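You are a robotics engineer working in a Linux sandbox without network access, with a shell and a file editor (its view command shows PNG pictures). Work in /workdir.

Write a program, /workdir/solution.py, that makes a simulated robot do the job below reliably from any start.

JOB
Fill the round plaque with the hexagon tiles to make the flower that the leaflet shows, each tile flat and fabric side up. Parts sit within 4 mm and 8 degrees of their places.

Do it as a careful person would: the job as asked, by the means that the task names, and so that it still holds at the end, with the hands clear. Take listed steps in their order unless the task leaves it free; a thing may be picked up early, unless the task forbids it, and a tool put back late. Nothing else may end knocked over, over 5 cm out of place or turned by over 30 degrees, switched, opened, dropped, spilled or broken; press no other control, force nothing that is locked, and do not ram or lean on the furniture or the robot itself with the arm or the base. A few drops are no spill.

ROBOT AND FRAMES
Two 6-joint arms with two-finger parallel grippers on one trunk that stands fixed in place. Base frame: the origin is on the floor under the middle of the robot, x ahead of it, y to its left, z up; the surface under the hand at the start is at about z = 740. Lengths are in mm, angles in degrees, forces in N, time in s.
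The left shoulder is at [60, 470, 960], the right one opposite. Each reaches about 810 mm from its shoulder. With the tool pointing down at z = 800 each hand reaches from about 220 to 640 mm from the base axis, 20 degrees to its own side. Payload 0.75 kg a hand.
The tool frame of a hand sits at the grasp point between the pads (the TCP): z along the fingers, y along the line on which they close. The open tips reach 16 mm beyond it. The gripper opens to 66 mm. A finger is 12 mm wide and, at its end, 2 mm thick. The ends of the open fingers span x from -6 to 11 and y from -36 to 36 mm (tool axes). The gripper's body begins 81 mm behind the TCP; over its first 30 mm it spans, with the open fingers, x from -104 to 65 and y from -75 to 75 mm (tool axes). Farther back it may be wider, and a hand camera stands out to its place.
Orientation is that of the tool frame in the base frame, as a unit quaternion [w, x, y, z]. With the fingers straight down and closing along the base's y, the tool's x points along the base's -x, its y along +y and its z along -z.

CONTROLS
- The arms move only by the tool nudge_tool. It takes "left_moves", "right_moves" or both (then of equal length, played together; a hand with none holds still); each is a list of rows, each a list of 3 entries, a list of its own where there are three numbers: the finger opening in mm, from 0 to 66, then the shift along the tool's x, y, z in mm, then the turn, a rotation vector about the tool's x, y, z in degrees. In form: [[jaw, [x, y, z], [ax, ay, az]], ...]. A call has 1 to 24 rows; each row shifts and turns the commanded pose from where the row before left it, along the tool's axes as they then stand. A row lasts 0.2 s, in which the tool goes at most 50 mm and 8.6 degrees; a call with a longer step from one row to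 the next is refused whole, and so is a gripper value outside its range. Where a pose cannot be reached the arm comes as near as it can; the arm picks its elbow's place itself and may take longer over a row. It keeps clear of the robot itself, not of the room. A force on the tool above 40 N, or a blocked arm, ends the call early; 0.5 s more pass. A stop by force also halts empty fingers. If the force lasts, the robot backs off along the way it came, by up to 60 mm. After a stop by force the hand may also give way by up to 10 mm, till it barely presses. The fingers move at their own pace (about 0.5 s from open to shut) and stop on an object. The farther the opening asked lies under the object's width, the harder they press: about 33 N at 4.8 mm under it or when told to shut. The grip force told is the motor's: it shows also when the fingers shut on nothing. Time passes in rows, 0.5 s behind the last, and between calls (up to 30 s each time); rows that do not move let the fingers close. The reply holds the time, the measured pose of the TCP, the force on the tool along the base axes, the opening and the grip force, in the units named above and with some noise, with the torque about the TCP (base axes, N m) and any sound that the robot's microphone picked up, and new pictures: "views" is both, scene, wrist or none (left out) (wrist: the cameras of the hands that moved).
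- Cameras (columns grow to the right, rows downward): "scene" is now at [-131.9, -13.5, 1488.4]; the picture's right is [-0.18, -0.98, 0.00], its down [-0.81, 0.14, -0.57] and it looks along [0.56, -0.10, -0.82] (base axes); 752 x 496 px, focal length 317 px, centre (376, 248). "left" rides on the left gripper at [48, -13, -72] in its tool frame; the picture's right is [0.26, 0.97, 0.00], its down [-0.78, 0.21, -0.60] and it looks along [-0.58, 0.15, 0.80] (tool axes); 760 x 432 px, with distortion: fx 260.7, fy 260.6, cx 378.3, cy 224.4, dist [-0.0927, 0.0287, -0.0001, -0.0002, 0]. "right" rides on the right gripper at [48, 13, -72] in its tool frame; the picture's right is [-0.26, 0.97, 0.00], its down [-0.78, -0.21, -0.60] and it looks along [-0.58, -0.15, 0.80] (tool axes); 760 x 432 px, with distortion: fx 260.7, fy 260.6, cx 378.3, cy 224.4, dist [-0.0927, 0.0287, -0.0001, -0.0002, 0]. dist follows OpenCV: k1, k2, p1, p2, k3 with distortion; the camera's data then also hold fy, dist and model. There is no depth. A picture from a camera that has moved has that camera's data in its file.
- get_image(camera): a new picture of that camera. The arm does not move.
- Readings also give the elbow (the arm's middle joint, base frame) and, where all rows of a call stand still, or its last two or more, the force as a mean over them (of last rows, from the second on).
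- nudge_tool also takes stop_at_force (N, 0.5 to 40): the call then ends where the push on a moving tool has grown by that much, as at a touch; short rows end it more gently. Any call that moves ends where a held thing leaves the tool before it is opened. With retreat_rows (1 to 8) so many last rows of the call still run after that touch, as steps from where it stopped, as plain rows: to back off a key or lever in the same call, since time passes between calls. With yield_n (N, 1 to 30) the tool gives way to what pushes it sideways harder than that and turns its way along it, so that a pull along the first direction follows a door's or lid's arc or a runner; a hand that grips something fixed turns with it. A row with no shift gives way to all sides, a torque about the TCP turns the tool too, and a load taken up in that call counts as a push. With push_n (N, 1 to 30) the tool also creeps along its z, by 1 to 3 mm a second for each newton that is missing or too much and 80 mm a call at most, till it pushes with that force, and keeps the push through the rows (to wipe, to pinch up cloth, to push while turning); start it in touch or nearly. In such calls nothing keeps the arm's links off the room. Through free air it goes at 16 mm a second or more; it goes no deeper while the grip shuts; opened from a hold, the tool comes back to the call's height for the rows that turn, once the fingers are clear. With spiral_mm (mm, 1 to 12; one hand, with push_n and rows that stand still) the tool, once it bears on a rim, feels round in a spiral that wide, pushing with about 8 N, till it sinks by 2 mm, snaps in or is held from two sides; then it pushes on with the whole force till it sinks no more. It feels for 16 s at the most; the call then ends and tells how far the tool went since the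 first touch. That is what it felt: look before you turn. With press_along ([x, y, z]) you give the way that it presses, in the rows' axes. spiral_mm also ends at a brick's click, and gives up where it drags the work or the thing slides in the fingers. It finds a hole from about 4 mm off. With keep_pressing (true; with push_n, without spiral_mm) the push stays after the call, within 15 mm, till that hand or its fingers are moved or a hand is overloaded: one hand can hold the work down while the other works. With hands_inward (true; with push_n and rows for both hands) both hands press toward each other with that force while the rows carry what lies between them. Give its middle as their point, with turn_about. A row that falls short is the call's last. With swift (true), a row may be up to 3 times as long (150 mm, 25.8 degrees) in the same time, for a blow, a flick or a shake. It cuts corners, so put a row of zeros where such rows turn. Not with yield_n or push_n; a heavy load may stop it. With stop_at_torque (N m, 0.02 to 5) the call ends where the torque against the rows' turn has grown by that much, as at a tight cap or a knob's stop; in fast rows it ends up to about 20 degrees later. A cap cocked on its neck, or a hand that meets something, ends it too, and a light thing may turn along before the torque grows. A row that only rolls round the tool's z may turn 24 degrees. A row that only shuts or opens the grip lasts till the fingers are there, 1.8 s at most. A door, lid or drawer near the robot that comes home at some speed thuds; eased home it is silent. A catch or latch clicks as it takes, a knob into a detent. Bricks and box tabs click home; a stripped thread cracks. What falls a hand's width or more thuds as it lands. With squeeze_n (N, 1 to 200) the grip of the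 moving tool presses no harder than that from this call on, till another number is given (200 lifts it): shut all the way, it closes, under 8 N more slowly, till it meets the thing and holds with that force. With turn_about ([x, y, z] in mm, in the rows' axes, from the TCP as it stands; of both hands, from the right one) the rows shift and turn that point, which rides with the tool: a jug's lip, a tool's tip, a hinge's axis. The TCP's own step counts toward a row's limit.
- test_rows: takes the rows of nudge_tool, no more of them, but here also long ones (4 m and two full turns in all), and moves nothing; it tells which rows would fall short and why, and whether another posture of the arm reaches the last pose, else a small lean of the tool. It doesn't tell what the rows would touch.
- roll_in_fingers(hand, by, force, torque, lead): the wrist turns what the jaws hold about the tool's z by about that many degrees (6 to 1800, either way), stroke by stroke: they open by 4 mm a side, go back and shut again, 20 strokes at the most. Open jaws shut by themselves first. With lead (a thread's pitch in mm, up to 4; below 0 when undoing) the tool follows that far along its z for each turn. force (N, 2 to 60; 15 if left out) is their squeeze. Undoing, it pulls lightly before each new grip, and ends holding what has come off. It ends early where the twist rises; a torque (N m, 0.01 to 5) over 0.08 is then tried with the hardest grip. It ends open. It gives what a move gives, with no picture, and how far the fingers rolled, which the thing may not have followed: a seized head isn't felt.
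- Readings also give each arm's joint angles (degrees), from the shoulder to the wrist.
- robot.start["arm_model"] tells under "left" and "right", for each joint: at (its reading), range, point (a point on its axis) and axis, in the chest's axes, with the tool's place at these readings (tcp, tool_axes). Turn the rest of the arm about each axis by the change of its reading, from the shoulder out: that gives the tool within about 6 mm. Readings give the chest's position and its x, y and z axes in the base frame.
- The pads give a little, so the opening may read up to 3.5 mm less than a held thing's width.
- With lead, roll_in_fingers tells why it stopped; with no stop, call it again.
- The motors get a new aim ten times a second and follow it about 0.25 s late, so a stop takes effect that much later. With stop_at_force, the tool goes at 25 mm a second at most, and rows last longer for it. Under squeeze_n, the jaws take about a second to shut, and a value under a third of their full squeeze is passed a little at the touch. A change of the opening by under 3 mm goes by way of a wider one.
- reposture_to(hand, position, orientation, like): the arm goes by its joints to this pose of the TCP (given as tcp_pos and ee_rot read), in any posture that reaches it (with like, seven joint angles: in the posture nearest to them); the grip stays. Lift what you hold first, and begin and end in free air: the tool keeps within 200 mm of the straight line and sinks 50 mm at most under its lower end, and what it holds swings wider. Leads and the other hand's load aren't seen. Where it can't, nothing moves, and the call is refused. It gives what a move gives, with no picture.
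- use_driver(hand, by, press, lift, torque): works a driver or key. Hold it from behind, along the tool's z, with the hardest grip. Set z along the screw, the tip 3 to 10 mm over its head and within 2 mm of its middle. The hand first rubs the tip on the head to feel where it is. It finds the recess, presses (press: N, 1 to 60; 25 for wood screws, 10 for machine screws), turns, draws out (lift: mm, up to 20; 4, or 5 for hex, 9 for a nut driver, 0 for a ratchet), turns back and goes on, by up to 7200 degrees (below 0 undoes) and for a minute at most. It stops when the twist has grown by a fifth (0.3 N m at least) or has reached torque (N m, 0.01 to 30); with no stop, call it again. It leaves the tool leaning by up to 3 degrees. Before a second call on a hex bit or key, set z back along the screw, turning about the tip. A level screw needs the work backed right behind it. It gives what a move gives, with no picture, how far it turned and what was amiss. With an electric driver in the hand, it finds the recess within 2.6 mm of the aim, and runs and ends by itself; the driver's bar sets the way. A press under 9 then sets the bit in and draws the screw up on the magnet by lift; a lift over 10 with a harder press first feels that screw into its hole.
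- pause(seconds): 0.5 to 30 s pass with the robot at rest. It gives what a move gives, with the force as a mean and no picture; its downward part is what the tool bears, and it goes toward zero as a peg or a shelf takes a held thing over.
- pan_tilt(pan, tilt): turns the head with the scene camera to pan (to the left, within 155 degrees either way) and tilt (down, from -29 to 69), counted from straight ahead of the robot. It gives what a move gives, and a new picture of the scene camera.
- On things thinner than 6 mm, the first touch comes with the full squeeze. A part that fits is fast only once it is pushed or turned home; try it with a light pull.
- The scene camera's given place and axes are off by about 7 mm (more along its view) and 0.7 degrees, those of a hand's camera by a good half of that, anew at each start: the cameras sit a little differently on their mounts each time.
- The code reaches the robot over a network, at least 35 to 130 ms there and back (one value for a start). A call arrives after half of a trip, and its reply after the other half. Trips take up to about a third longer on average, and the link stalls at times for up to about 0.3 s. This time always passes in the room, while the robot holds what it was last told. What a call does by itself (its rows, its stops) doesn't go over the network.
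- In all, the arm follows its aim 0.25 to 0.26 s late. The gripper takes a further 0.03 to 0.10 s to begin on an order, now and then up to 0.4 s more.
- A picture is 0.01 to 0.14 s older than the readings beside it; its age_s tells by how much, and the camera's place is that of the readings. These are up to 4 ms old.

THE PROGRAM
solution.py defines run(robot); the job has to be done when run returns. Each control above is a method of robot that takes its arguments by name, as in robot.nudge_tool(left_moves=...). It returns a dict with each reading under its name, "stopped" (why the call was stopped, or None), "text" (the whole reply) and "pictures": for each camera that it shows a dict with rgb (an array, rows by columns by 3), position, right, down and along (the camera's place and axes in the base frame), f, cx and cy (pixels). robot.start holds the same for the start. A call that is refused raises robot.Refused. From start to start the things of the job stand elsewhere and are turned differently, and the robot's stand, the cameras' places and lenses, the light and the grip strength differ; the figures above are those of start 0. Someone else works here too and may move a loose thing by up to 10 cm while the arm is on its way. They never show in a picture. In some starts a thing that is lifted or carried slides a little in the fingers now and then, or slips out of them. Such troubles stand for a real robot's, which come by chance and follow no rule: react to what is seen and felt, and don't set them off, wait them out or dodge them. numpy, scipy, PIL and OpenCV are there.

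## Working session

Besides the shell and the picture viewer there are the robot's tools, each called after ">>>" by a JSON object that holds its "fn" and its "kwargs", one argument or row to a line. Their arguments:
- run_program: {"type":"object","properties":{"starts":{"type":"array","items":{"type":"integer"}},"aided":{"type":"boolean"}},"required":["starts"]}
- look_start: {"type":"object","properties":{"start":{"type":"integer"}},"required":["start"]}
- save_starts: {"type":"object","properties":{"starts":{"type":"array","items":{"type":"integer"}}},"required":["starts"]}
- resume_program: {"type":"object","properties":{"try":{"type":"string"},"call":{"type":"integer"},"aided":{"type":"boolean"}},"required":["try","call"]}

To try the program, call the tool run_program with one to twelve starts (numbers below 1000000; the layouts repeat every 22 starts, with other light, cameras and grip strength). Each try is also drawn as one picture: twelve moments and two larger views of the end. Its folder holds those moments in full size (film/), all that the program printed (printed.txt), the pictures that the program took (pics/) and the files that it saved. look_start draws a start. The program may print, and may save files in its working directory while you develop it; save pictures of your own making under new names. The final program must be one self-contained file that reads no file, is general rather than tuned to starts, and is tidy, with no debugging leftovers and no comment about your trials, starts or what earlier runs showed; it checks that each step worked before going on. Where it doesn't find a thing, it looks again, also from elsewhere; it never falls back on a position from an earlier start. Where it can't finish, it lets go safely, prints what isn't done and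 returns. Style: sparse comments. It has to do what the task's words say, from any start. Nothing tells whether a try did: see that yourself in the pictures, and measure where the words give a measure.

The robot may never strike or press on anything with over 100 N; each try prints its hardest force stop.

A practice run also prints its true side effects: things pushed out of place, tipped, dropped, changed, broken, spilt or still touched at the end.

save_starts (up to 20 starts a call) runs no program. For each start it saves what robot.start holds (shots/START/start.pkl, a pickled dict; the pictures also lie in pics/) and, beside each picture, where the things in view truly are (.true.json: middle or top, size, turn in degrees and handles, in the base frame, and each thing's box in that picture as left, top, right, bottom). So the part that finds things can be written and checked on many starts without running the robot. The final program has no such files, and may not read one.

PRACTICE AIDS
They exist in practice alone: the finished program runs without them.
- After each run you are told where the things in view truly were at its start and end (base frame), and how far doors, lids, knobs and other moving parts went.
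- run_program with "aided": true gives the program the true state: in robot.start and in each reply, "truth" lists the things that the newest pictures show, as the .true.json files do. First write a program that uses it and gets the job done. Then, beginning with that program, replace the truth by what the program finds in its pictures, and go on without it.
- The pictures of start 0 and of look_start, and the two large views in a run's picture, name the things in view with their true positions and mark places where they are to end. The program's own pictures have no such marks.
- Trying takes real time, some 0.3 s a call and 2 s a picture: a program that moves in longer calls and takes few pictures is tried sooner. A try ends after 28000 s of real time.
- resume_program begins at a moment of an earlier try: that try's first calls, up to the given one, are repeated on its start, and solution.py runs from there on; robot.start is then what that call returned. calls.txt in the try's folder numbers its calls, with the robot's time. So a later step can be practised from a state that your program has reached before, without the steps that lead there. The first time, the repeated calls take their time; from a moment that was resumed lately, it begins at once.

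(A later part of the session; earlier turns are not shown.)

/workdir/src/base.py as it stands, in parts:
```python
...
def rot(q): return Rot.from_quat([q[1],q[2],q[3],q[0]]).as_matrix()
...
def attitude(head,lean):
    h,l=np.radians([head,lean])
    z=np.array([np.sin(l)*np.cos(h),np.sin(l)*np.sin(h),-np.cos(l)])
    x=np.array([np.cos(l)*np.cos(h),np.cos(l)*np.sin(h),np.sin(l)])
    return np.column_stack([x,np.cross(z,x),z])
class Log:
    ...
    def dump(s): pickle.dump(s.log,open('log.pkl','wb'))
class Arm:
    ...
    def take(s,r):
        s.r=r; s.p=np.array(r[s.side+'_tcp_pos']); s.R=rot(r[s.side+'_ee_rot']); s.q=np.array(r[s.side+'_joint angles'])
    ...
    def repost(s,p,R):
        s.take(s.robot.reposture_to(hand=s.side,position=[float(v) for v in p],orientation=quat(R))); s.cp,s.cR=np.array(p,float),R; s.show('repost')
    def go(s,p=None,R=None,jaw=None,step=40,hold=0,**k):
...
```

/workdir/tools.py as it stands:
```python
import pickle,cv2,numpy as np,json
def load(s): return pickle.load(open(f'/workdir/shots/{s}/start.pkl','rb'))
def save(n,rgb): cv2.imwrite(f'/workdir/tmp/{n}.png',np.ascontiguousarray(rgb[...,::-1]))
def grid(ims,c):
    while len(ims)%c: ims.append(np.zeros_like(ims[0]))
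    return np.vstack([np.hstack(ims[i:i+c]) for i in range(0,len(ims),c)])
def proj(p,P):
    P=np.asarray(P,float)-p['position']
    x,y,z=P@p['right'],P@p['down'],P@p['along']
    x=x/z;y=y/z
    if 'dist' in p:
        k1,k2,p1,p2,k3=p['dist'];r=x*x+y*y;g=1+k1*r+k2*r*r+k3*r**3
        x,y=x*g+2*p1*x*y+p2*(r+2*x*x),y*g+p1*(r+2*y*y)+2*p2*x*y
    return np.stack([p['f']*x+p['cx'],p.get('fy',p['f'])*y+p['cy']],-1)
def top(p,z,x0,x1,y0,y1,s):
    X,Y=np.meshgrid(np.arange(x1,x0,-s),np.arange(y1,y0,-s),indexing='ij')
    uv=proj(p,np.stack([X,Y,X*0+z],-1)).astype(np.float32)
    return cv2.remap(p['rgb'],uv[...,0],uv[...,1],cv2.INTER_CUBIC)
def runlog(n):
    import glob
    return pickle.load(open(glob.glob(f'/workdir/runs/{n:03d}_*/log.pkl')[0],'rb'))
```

View /workdir/tmp/a.png

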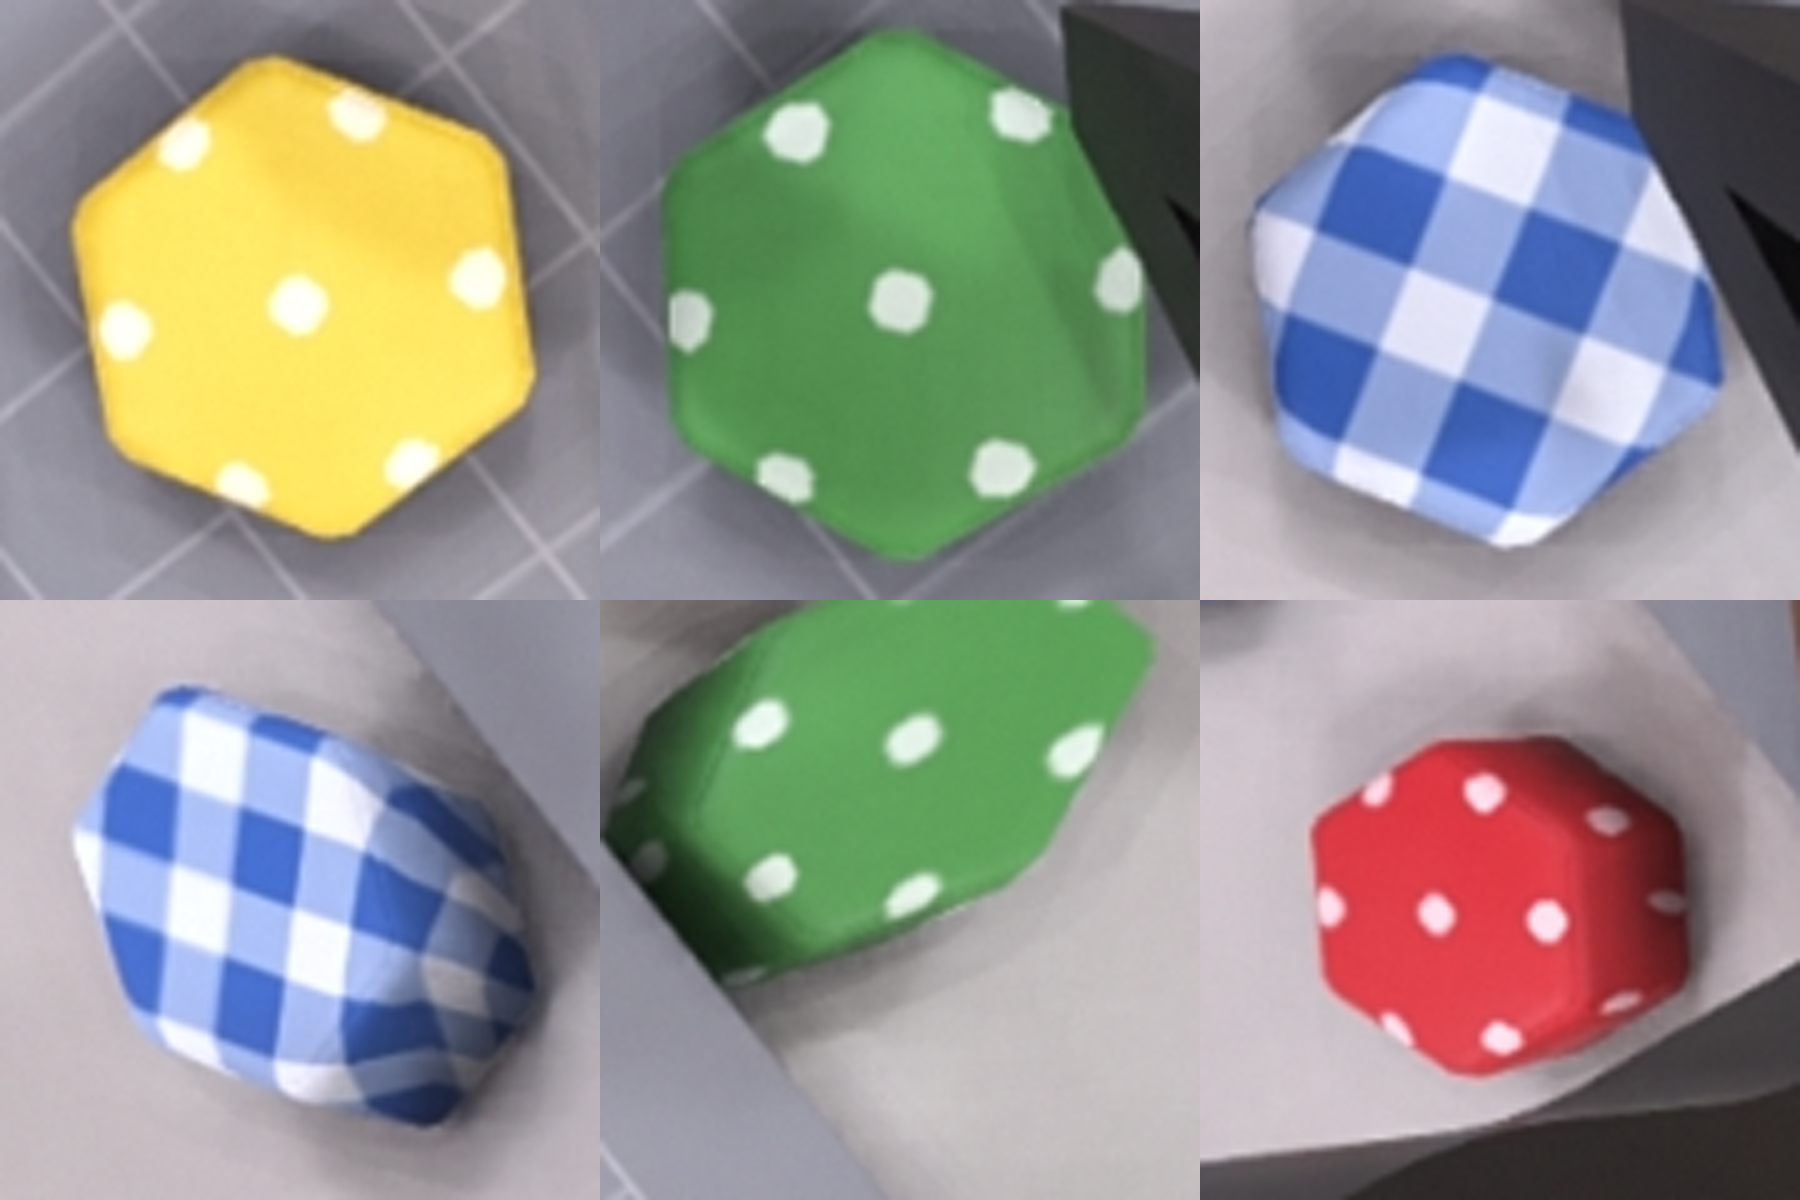

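View /workdir/tmp/b.png

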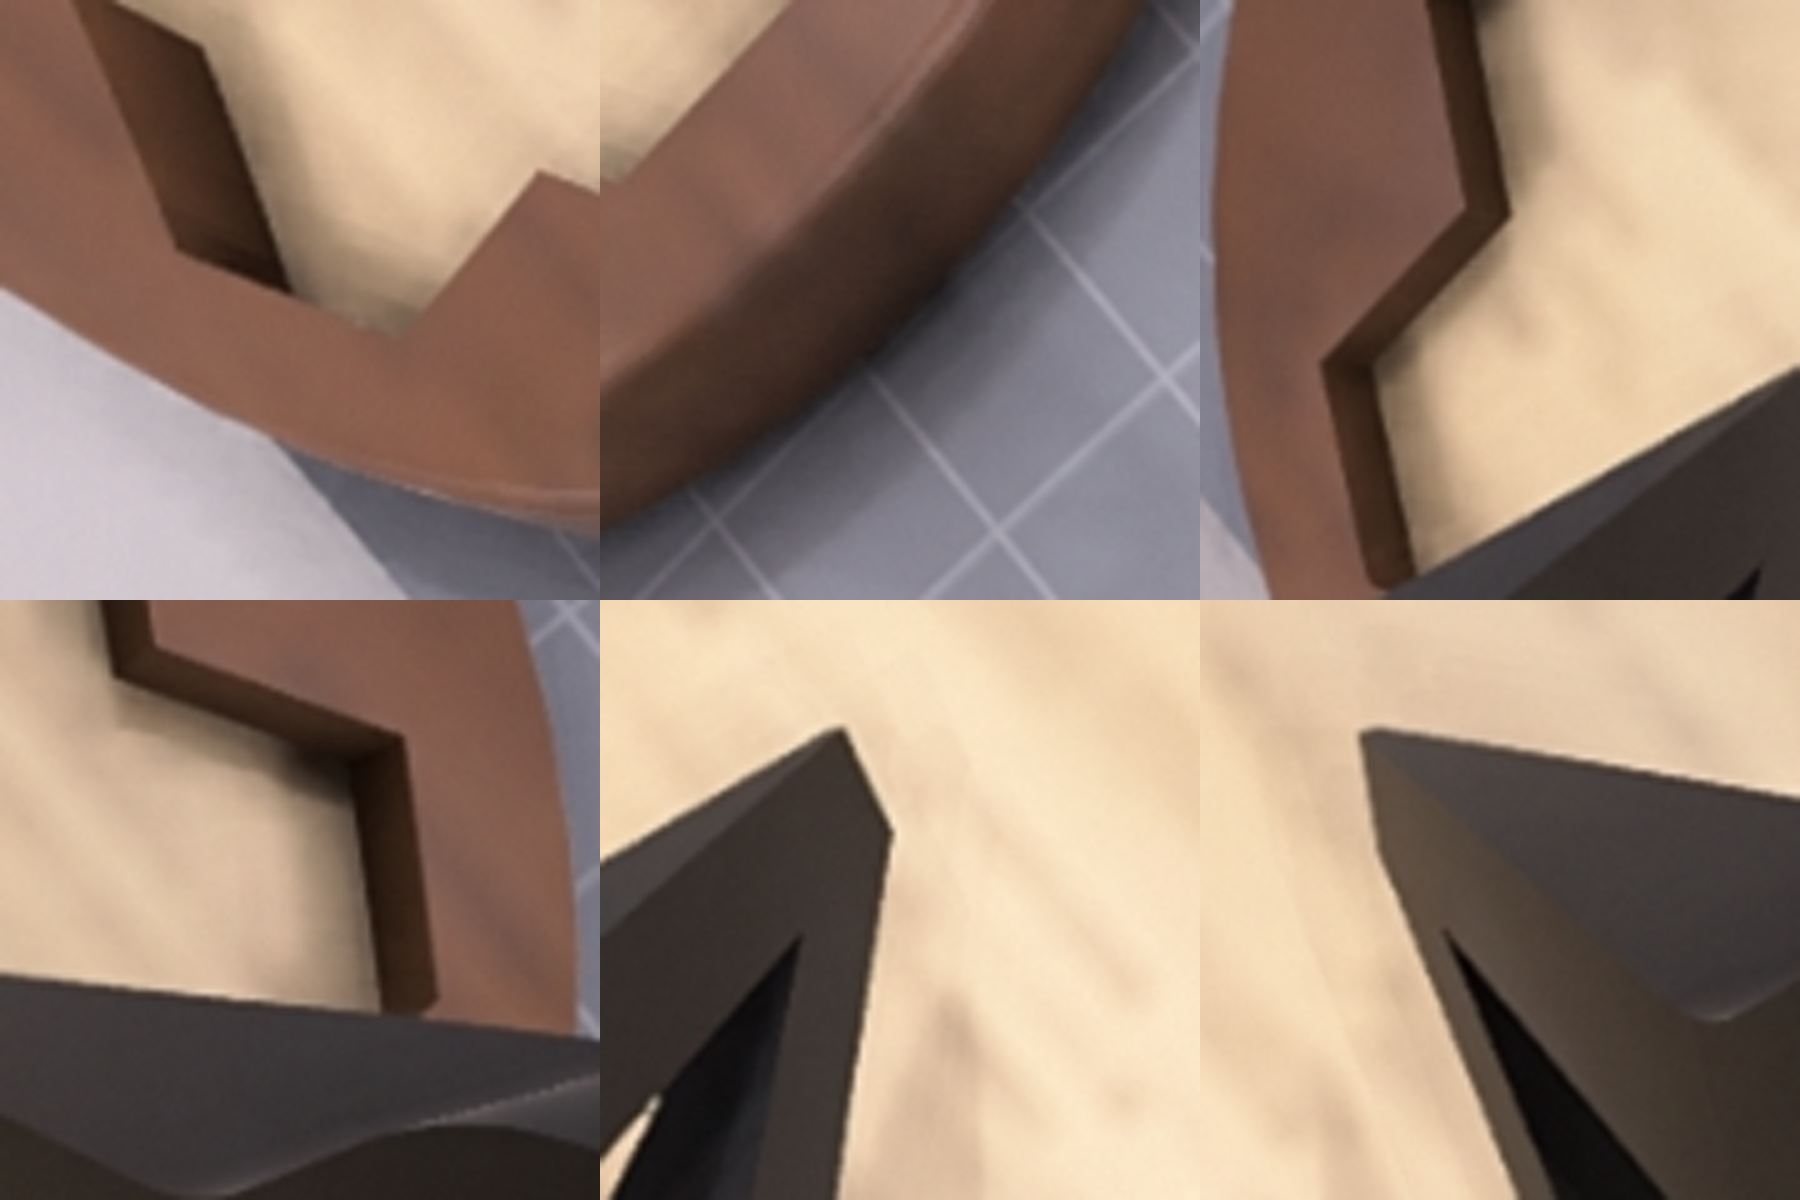

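```bash
cd /workdir; cat > src/kin.py <<'E'
UPPER, FORE, HAND = np.array([59.55, 0.0, 300.0]), 300.0, 199.75
def Rz(a):
    c,s=np.cos(a),np.sin(a); return np.array([[c,-s,0],[s,c,0],[0,0,1.]])
def Ry(a):
    c,s=np.cos(a),np.sin(a); return np.array([[c,0,s],[0,1,0],[-s,0,c]])
def shoulder(side): return np.array([60.,470. if side=='left' else -470.,960.])
def fk(side,q):
    A=Rz(q[0])@Ry(q[1]); B=A@Ry(q[2]); R=B@Rz(q[3])@Ry(q[4])@Rz(q[5])
    return shoulder(side)+A@UPPER+B[:,2]*FORE+R[:,2]*HAND,R
def ik(side,p,R):
    w=p-R[:,2]*HAND-shoulder(side); a=np.linalg.norm(UPPER); off=np.arctan2(UPPER[0],UPPER[2])
    q1=np.arctan2(w[1],w[0]); c=(w@w-a*a-FORE**2)/(2*a*FORE)
    if abs(c)>1: return None
    b=np.arccos(c); q2=np.arctan2(np.hypot(w[0],w[1]),w[2])-np.arctan2(FORE*np.sin(b),a+FORE*c)-off; q3=b+off
    M=(Rz(q1)@Ry(q2+q3)).T@R
    return np.array([q1,q2,q3,np.arctan2(M[1,2],M[0,2]),np.arccos(np.clip(M[2,2],-1,1)),np.arctan2(M[2,1],-M[2,0])])
def readq(r,side):
    return np.radians(np.array(r[side+'_joint angles'])[[0,1,3,4,5,6]])*([-1,1,1,-1,1,-1] if side=='left' else 1)
E
cat > an1.py <<'E'
from tools import *
exec(open('src/base.py').read()); exec(open('src/kin.py').read())
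L=runlog(3); side='right'
r=L[0][2]; cp,cR=np.array(r[side+'_tcp_pos']),rot(r[side+'_ee_rot'])
for i,(n,k,r,t) in enumerate(L[:57]):
    if n=='reposture_to': cp,cR=np.array(k['position']),rot(k['orientation'])
    for row in k.get(side+'_moves',[]):
        cp=cp+cR@row[1]; cR=cR@Rot.from_rotvec(np.radians(row[2])).as_matrix()
    p,R=np.array(r[side+'_tcp_pos']),rot(r[side+'_ee_rot'])
    qm=ik(side,p,R); qc=ik(side,cp,cR)
    print(i,np.degrees(qc),np.degrees(qm-qc),np.degrees(qm-readq(r,side)),r[side+'_moment'])
for i in [0,9,10,11,12,13,14,52,55]:
    r=L[i][2];p,R=np.array(r[side+'_tcp_pos']),rot(r[side+'_ee_rot']);c=r['pictures'][side]
    print(R.T@(c['position']-p),np.round(R.T@c['right'],4)*100,np.round(R.T@c['along'],4)*100)
E
python3 an1.py
```

```text
0 [-43.07   1.71  88.83   0.06  91.08 -42.84] [0. 0. 0. 0. 0. 0.] [ 0.03  0.01  0.03 -0.04 -0.02  0.06] [-0.03, 0.0, -0.02]
1 [-43.07   1.71  88.83   0.06  91.08 -42.84] [-0.    0.05 -0.06  0.08  0.09 -0.  ] [ 0.03  0.06 -0.04  0.04  0.07  0.06] [0.01, 0.08, -0.01]
2 [-43.07   1.71  88.83   0.06  91.08 -42.84] [-0.    0.05 -0.06  0.08  0.09 -0.  ] [ 0.03  0.06 -0.04  0.04  0.07  0.06] [0.02, 0.06, 0.0]
3 [-43.07   1.71  88.83   0.06  91.08 -42.84] [-0.04 -0.    0.    0.16 -0.01 -0.04] [-0.01  0.01  0.03  0.12 -0.03  0.02] [0.03, 0.05, 0.01]
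4 [-43.07   1.71  88.83   0.06  91.08 -42.84] [-0.04 -0.    0.    0.16 -0.01 -0.04] [-0.01  0.01  0.03  0.12  0.07  0.02] [0.05, 0.06, 0.02]
5 [ 19.7   -1.71 103.63   1.49  78.77  19.63] [ 0.3  -0.3   1.24 -1.01 -0.35  0.27] [ 0.   -0.1   0.07 -0.02 -0.07 -0.  ] [-0.13, 0.1, 0.04]
6 [ 28.07  -4.18 113.63  26.43  42.96 132.97] [-0.2   1.34  0.08 -0.11  0.45 -0.74] [-0.03  0.07  0.01  0.12  0.11 -0.07] [-0.08, 0.08, 0.08]
7 [ 28.07  -4.18 113.63  26.43  42.96 132.97] [-0.12  1.33  0.06 -0.36  0.42 -0.45] [ 0.05  0.05 -0.11 -0.13  0.08  0.22] [-0.11, 0.11, 0.11]
8 [ 28.07  -4.18 113.63  26.43  42.96 132.97] [-0.11  1.32  0.08 -0.37  0.41 -0.44] [ 0.06  0.04 -0.09 -0.14  0.07  0.22] [-0.13, 0.09, 0.08]
9 [ 34.88  29.85  75.01  20.29  44.6  144.25] [-0.09  0.32  0.97  0.07  0.05  0.14] [-0.01 -0.03 -0.02 -0.05  0.05  0.19] [0.1, -0.11, -0.03]
10 [ 35.43  40.09  70.92  22.43  38.68 141.61] [-0.26  0.05  1.11 -0.17  0.7   0.23] [-0.02  0.03 -0.07  0.06 -0.02  0.03] [-0.08, 0.08, 0.07]
11 [ 35.43  44.5   73.02  26.16  32.74 137.02] [-0.16  0.26 -0.09 -0.4   0.8   0.54] [-0.03  0.06 -0.07 -0.14  0.14  0.16] [-0.06, 0.12, 0.06]
12 [ 35.43  44.5   73.02  26.16  32.74 137.02] [-0.04  0.36  0.33 -0.25  0.05  0.33] [-0.01 -0.04  0.05  0.01 -0.01 -0.05] [-0.04, 0.17, 0.08]
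13 [ 35.43  44.5   73.02  26.16  32.74 137.02] [-0.04  0.35  0.42 -0.22 -0.06  0.38] [-0.   -0.05  0.14  0.04 -0.12  0.  ] [0.02, -0.11, -0.05]
14 [ 35.43  44.5   73.02  26.16  32.74 137.02] [-0.02  0.39  0.37 -0.34  0.06  0.58] [ 0.02 -0.01  0.09 -0.08 -0.1   0.1 ] [0.07, -0.17, -0.08]
15 [ 35.43  44.5   73.02  26.16  32.74 137.02] [ 0.02  0.45  0.28 -0.56  0.19  0.64] [ 0.06  0.05 -0.   -0.2   0.03  0.17] [0.03, -0.15, -0.04]
16 [ 35.31  44.81  72.42  26.06  33.05 137.07] [ 0.13  0.24  0.95 -0.28 -0.03  0.5 ] [ 0.04 -0.05  0.07 -0.02  0.02  0.07] [0.06, -0.16, -0.06]
17 [ 35.18  45.12  71.81  25.96  33.37 137.12] [ 0.3   0.27  1.16 -0.25 -0.31  0.56] [ 0.08 -0.01  0.07 -0.1  -0.14  0.19] [0.1, -0.12, -0.06]
18 [ 35.05  45.43  71.19  25.86  33.69 137.18] [ 0.22  0.39  0.96 -0.24 -0.21  0.5 ] [ 0.07  0.02  0.16 -0.09 -0.22  0.18] [0.09, -0.12, -0.08]
19 [ 34.93  45.75  70.57  25.76  34.01 137.23] [ 0.15  0.41  0.79 -0.17  0.23  0.39] [-0.02  0.06 -0.14 -0.02  0.24  0.02] [0.08, -0.15, -0.09]
20 [ 34.8   46.07  69.94  25.65  34.34 137.29] [ 0.23  0.37  0.89 -0.34  0.01  0.52] [ 0.03 -0.05  0.03 -0.18  0.04  0.22] [0.11, -0.13, -0.12]
21 [ 34.68  46.4   69.31  25.55  34.67 137.35] [ 0.19  0.46  0.76 -0.32 -0.08  0.56] [ 0.07 -0.04  0.07 -0.17 -0.12  0.22] [0.11, -0.12, -0.09]
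22 [ 34.8   46.07  69.94  25.65  34.34 137.29] [-0.    0.87 -0.05 -0.21  0.51  0.31] [ 0.    0.04 -0.01  0.05  0.15 -0.1 ] [-0.05, 0.0, 0.01]
23 [ 34.93  45.75  70.57  25.76  34.01 137.23] [-0.05  1.13 -0.36 -0.46  0.52  0.61] [ 0.08 -0.01  0.11 -0.11 -0.07  0.14] [-0.06, 0.1, 0.06]
24 [ 35.05  45.43  71.19  25.86  33.69 137.18] [-0.18  1.48 -0.11 -0.33  0.24  0.32] [-0.03  0.01  0.08  0.03  0.03 -0.01] [-0.1, 0.06, 0.08]
25 [ 35.18  45.12  71.81  25.96  33.37 137.12] [-0.14  1.78  0.08 -0.43  0.05  0.48] [ 0.04  0.    0.09 -0.17 -0.08  0.2 ] [-0.12, 0.13, 0.06]
26 [ 35.31  44.81  72.42  26.06  33.05 137.07] [-0.13  2.11 -0.12 -0.48  0.18  0.5 ] [-0.02  0.02 -0.   -0.22  0.13  0.17] [-0.11, 0.12, 0.09]
27 [ 35.43  44.5   73.02  26.16  32.74 137.02] [ 0.01  2.4  -0.26 -0.55  0.24  0.58] [ 0.04  0.   -0.04 -0.18  0.08  0.21] [-0.08, 0.09, 0.12]
28 [ 35.61  44.72  72.59  25.88  32.86 137.45] [-0.09  2.14  0.35 -0.16 -0.01 -0.06] [ 0.02 -0.04  0.04 -0.08  0.05 -0.  ] [-0.07, 0.13, 0.05]
29 [ 35.79  44.94  72.16  25.6   32.98 137.89] [-0.09  1.93  0.71 -0.16 -0.06  0.08] [ 0.    0.07 -0.03 -0.16  0.12  0.07] [0.06, -0.01, -0.03]
30 [ 35.97  45.17  71.72  25.32  33.1  138.32] [-0.06  1.63  1.06 -0.07 -0.36  0.08] [ 0.01 -0.01  0.08 -0.05 -0.05  0.1 ] [0.07, -0.04, -0.02]
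31 [ 36.15  45.39  71.28  25.04  33.23 138.75] [-0.12  1.4   1.   -0.03 -0.4  -0.03] [ 0.03 -0.01 -0.02  0.01  0.03  0.02] [0.08, -0.11, -0.03]
32 [ 36.32  45.62  70.83  24.76  33.36 139.18] [-0.08  1.15  1.24 -0.02 -0.52 -0.02] [-0.06 -0.03  0.07  0.04  0.05  0.05] [0.14, -0.11, -0.07]
33 [ 36.5   45.85  70.38  24.48  33.5  139.6 ] [-0.13  0.92  1.35  0.04 -0.5  -0.15] [-0.03 -0.03  0.03  0.02  0.1  -0.05] [0.11, -0.12, -0.05]
34 [ 36.32  45.62  70.83  24.76  33.36 139.18] [ 0.07  1.14  0.72 -0.34 -0.32  0.41] [-0.   -0.04  0.05  0.02  0.05  0.09] [0.03, -0.13, -0.03]
35 [ 36.15  45.39  71.28  25.04  33.23 138.75] [ 0.19  1.38  0.28 -0.24 -0.21  0.23] [-0.07 -0.03  0.06  0.1  -0.07 -0.12] [-0.02, 0.01, 0.03]
36 [ 35.97  45.17  71.72  25.32  33.1  138.32] [ 0.29  1.6   0.34 -0.54 -0.09  0.59] [ 0.06 -0.03  0.06 -0.22  0.02  0.21] [-0.1, 0.1, 0.13]
37 [ 35.79  44.94  72.16  25.6   32.98 137.89] [ 0.27  1.83  0.17 -0.34 -0.    0.44] [-0.04 -0.03  0.03  0.05 -0.02 -0.07] [-0.1, 0.11, 0.1]
38 [ 35.61  44.72  72.59  25.88  32.86 137.45] [ 0.31  2.02  0.26 -0.37  0.09  0.45] [-0.07  0.03 -0.05  0.11  0.05 -0.1 ] [-0.12, 0.13, 0.08]
39 [ 35.43  44.5   73.02  26.16  32.74 137.02] [ 0.35  2.09  0.23 -0.38  0.03  0.47] [-0.02 -0.01 -0.05  0.08 -0.03 -0.11] [-0.11, 0.14, 0.1]
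40 [ 35.43  44.3   72.97  26.    32.96 137.22] [ 0.26  1.98  0.47 -0.2  -0.19  0.29] [-0.   -0.01  0.04  0.09 -0.03  0.01] [-0.03, 0.01, 0.02]
41 [ 35.43  44.11  72.92  25.83  33.18 137.42] [ 0.18  2.01  0.47 -0.09 -0.33  0.21] [ 0.02  0.02 -0.01  0.04  0.05  0.12] [0.01, -0.09, -0.01]
42 [ 35.43  43.92  72.86  25.67  33.41 137.61] [ 0.18  2.17  0.58  0.08 -0.57 -0.  ] [ 0.01 -0.01 -0.06  0.05  0.04  0.11] [0.08, -0.12, -0.05]
43 [ 35.43  43.73  72.81  25.5   33.63 137.81] [ 0.17  2.23  0.69  0.14 -0.48 -0.17] [ 0.   -0.04 -0.    0.14  0.05 -0.06] [0.07, -0.12, -0.05]
44 [ 35.43  43.54  72.75  25.34  33.86 138.  ] [ 0.2   2.16  0.68 -0.14 -0.44  0.09] [ 0.03 -0.   -0.07 -0.1   0.12  0.09] [0.1, -0.12, -0.08]
45 [ 35.43  43.35  72.68  25.18  34.08 138.19] [ 0.22  2.32  0.74 -0.2  -0.31  0.2 ] [ 0.05 -0.03  0.02 -0.11  0.08  0.19] [0.07, -0.12, -0.06]
46 [ 35.43  43.54  72.75  25.34  33.86 138.  ] [ 0.22  2.12  0.62 -0.4  -0.02  0.45] [ 0.05  0.05 -0.04 -0.16  0.04  0.25] [0.05, -0.06, 0.0]
47 [ 35.43  43.73  72.81  25.5   33.63 137.81] [ 0.2   1.89  0.6  -0.42 -0.01  0.42] [ 0.04  0.01  0.   -0.11  0.02  0.13] [-0.05, 0.09, 0.06]
48 [ 35.43  43.92  72.86  25.67  33.41 137.61] [ 0.18  1.68  0.59 -0.16 -0.12  0.17] [ 0.02 -0.    0.06  0.2  -0.01 -0.12] [-0.06, 0.13, 0.08]
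49 [ 35.43  44.11  72.92  25.83  33.18 137.42] [ 0.21  1.46  0.58 -0.26 -0.17  0.39] [ 0.04 -0.03  0.1   0.17 -0.08 -0.1 ] [-0.11, 0.1, 0.08]
50 [ 35.43  44.3   72.97  26.    32.96 137.22] [ 0.18  1.29  0.35 -0.5   0.24  0.56] [ 0.02 -0.   -0.08 -0.1   0.2   0.18] [-0.09, 0.12, 0.1]
51 [ 35.43  44.5   73.02  26.16  32.74 137.02] [ 0.21  1.11  0.38 -0.45 -0.    0.57] [ 0.04  0.01  0.   -0.09 -0.06  0.19] [-0.11, 0.11, 0.08]
52 [ 10.82  22.69  97.35  39.78  42.72 105.07] [-0.01  1.41  0.77 -0.06 -0.84  0.03] [ 0.01  0.    0.02 -0.09 -0.02  0.2 ] [-0.09, -0.15, -0.08]
53 [10.57 32.91 97.86 49.14 35.17 92.89] [ 0.29  0.12  0.57 -0.21 -0.07  0.21] [-0.04  0.03 -0.07 -0.16  0.    0.2 ] [0.02, 0.08, 0.1]
54 [ -9.27  23.25 116.36  54.96  40.93  67.66] [ 0.02  1.55  0.4   0.49 -0.74 -0.27] [ 0.04 -0.   -0.03 -0.14 -0.01  0.29] [-0.1, -0.1, -0.14]
55 [ 27.18  15.31 134.76  91.67  18.12  60.39] [ 0.12  1.17  0.37  1.58  0.18 -1.83] [ 0.   -0.02 -0.07 -0.35  0.1   0.27] [0.05, 0.03, 0.08]
56 [ 27.17   6.65 104.34  27.71  41.98 130.82] [ 0.29  0.9   1.67 -0.08 -0.74  0.29] [ 0.06 -0.05  0.01 -0.07  0.04  0.21] [0.06, -0.06, -0.07]
[ 48.01  13.08 -72.61] [-25.53  96.69  -0.08] [-57.8  -15.19  80.18]
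[ 48.58  12.67 -72.49] [-25.54  96.68   0.07] [-57.63 -15.28  80.29]
[ 48.62  12.54 -72.62] [-25.62  96.66   0.05] [-57.68 -15.33  80.24]
[ 48.26  12.13 -72.16] [-25.57  96.66   0.01] [-57.59 -15.24  80.32]
[ 48.97  12.28 -72.35] [-25.69  96.64   0.05] [-57.67 -15.36  80.24]
[ 49.    12.33 -72.22] [-25.55  96.68   0.09] [-57.78 -15.34  80.18]
[ 48.9   12.58 -72.43] [-25.58  96.67   0.1 ] [-57.68 -15.35  80.24]
[ 48.56  12.35 -72.69] [-25.51  96.7    0.1 ] [-57.65 -15.28  80.27]
[ 48.74  12.59 -72.34] [-25.73  96.64  -0.12] [-57.61 -15.24  80.3 ]
```

```bash
cd /workdir; cat > src/ex2.py <<'E'
def run(robot):
    robot=Log(robot)
    try: main(robot)
    finally: robot.dump()
def jmove(a,dq,n,hold=2,**k):
    q0=ik(a.side,a.cp,a.cR); rows=[]
    for i in range(1,n+1):
        p,R=fk(a.side,q0+np.radians(dq)*i/n)
        rows.append([a.jaw,(a.cR.T@(p-a.cp)).tolist(),np.degrees(Rot.from_matrix(a.cR.T@R).as_rotvec()).tolist()]); a.cp,a.cR=p,R
    rows+=[[a.jaw,[0,0,0],[0,0,0]]]*hold
    a.robot.tag='j%+.1f'%dq
    a.take(a.robot.nudge_tool(**{a.side+'_moves':rows},**k)); a.robot.tag=''
def main(robot):
    L,R=Arm(robot,'left'),Arm(robot,'right')
    for a,s in ((L,-1),(R,1)):
        a.go([330,-480*s,1050])
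        a.repost([420,-480*s,1050],attitude(35*s,35))
    r=robot.pan_tilt(pan=0,tilt=48)
    r=robot.pause(seconds=0.5)
    pl=[t for t in r['truth'] if t['name']!='hexagon tile']; print(pl)
    for a,s in ((L,-1),(R,1)):
        for p,h in (([380,-300,900],70),([370,-100,880],80),([460,-80,880],60),([520,-60,860],60),([560,-20,880],60),([590,-130,860],60),([660,-300,880],35),([550,-350,880],35)):
            a.go([p[0],p[1]*s,p[2]],attitude(h*s,35))
            jmove(a,-3,4); jmove(a,-.3,1); jmove(a,3,4); jmove(a,.3,1,views='wrist')
        a.go([480,-60*s,860],attitude(60*s,35))
        for j in (66,44,20,5): a.go(jaw=j,hold=3,views='wrist')
        pl=[t for t in a.r['truth'] if t['name']!='hexagon tile'] or pl; print(pl)
        a.go([420,-480*s,1050],attitude(35*s,35),jaw=66)
    c=np.array([t for t in pl if t['name']=='round plaque'][0]['centre'])
    a,s=(L,-1) if c[1]>0 else (R,1)
    a.go([c[0]-70,c[1]-8*s,860],attitude(65*s,35),jaw=2)
    a.go([c[0]-70,c[1]-8*s,790],step=15,hold=2,views='both')
    for i in range(6):
        a.go(a.cp+[-10,0,5 if i<2 else 0],step=3,hold=2,views='wrist')
        print([t for t in a.r['truth'] if t['name']!='hexagon tile'])
    a.go(a.cp+[15,0,0]);a.go(a.cp+[0,0,100],views='both')
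E
cat src/base.py src/kin.py src/ex2.py > solution.py
```

```text
(no output)
```

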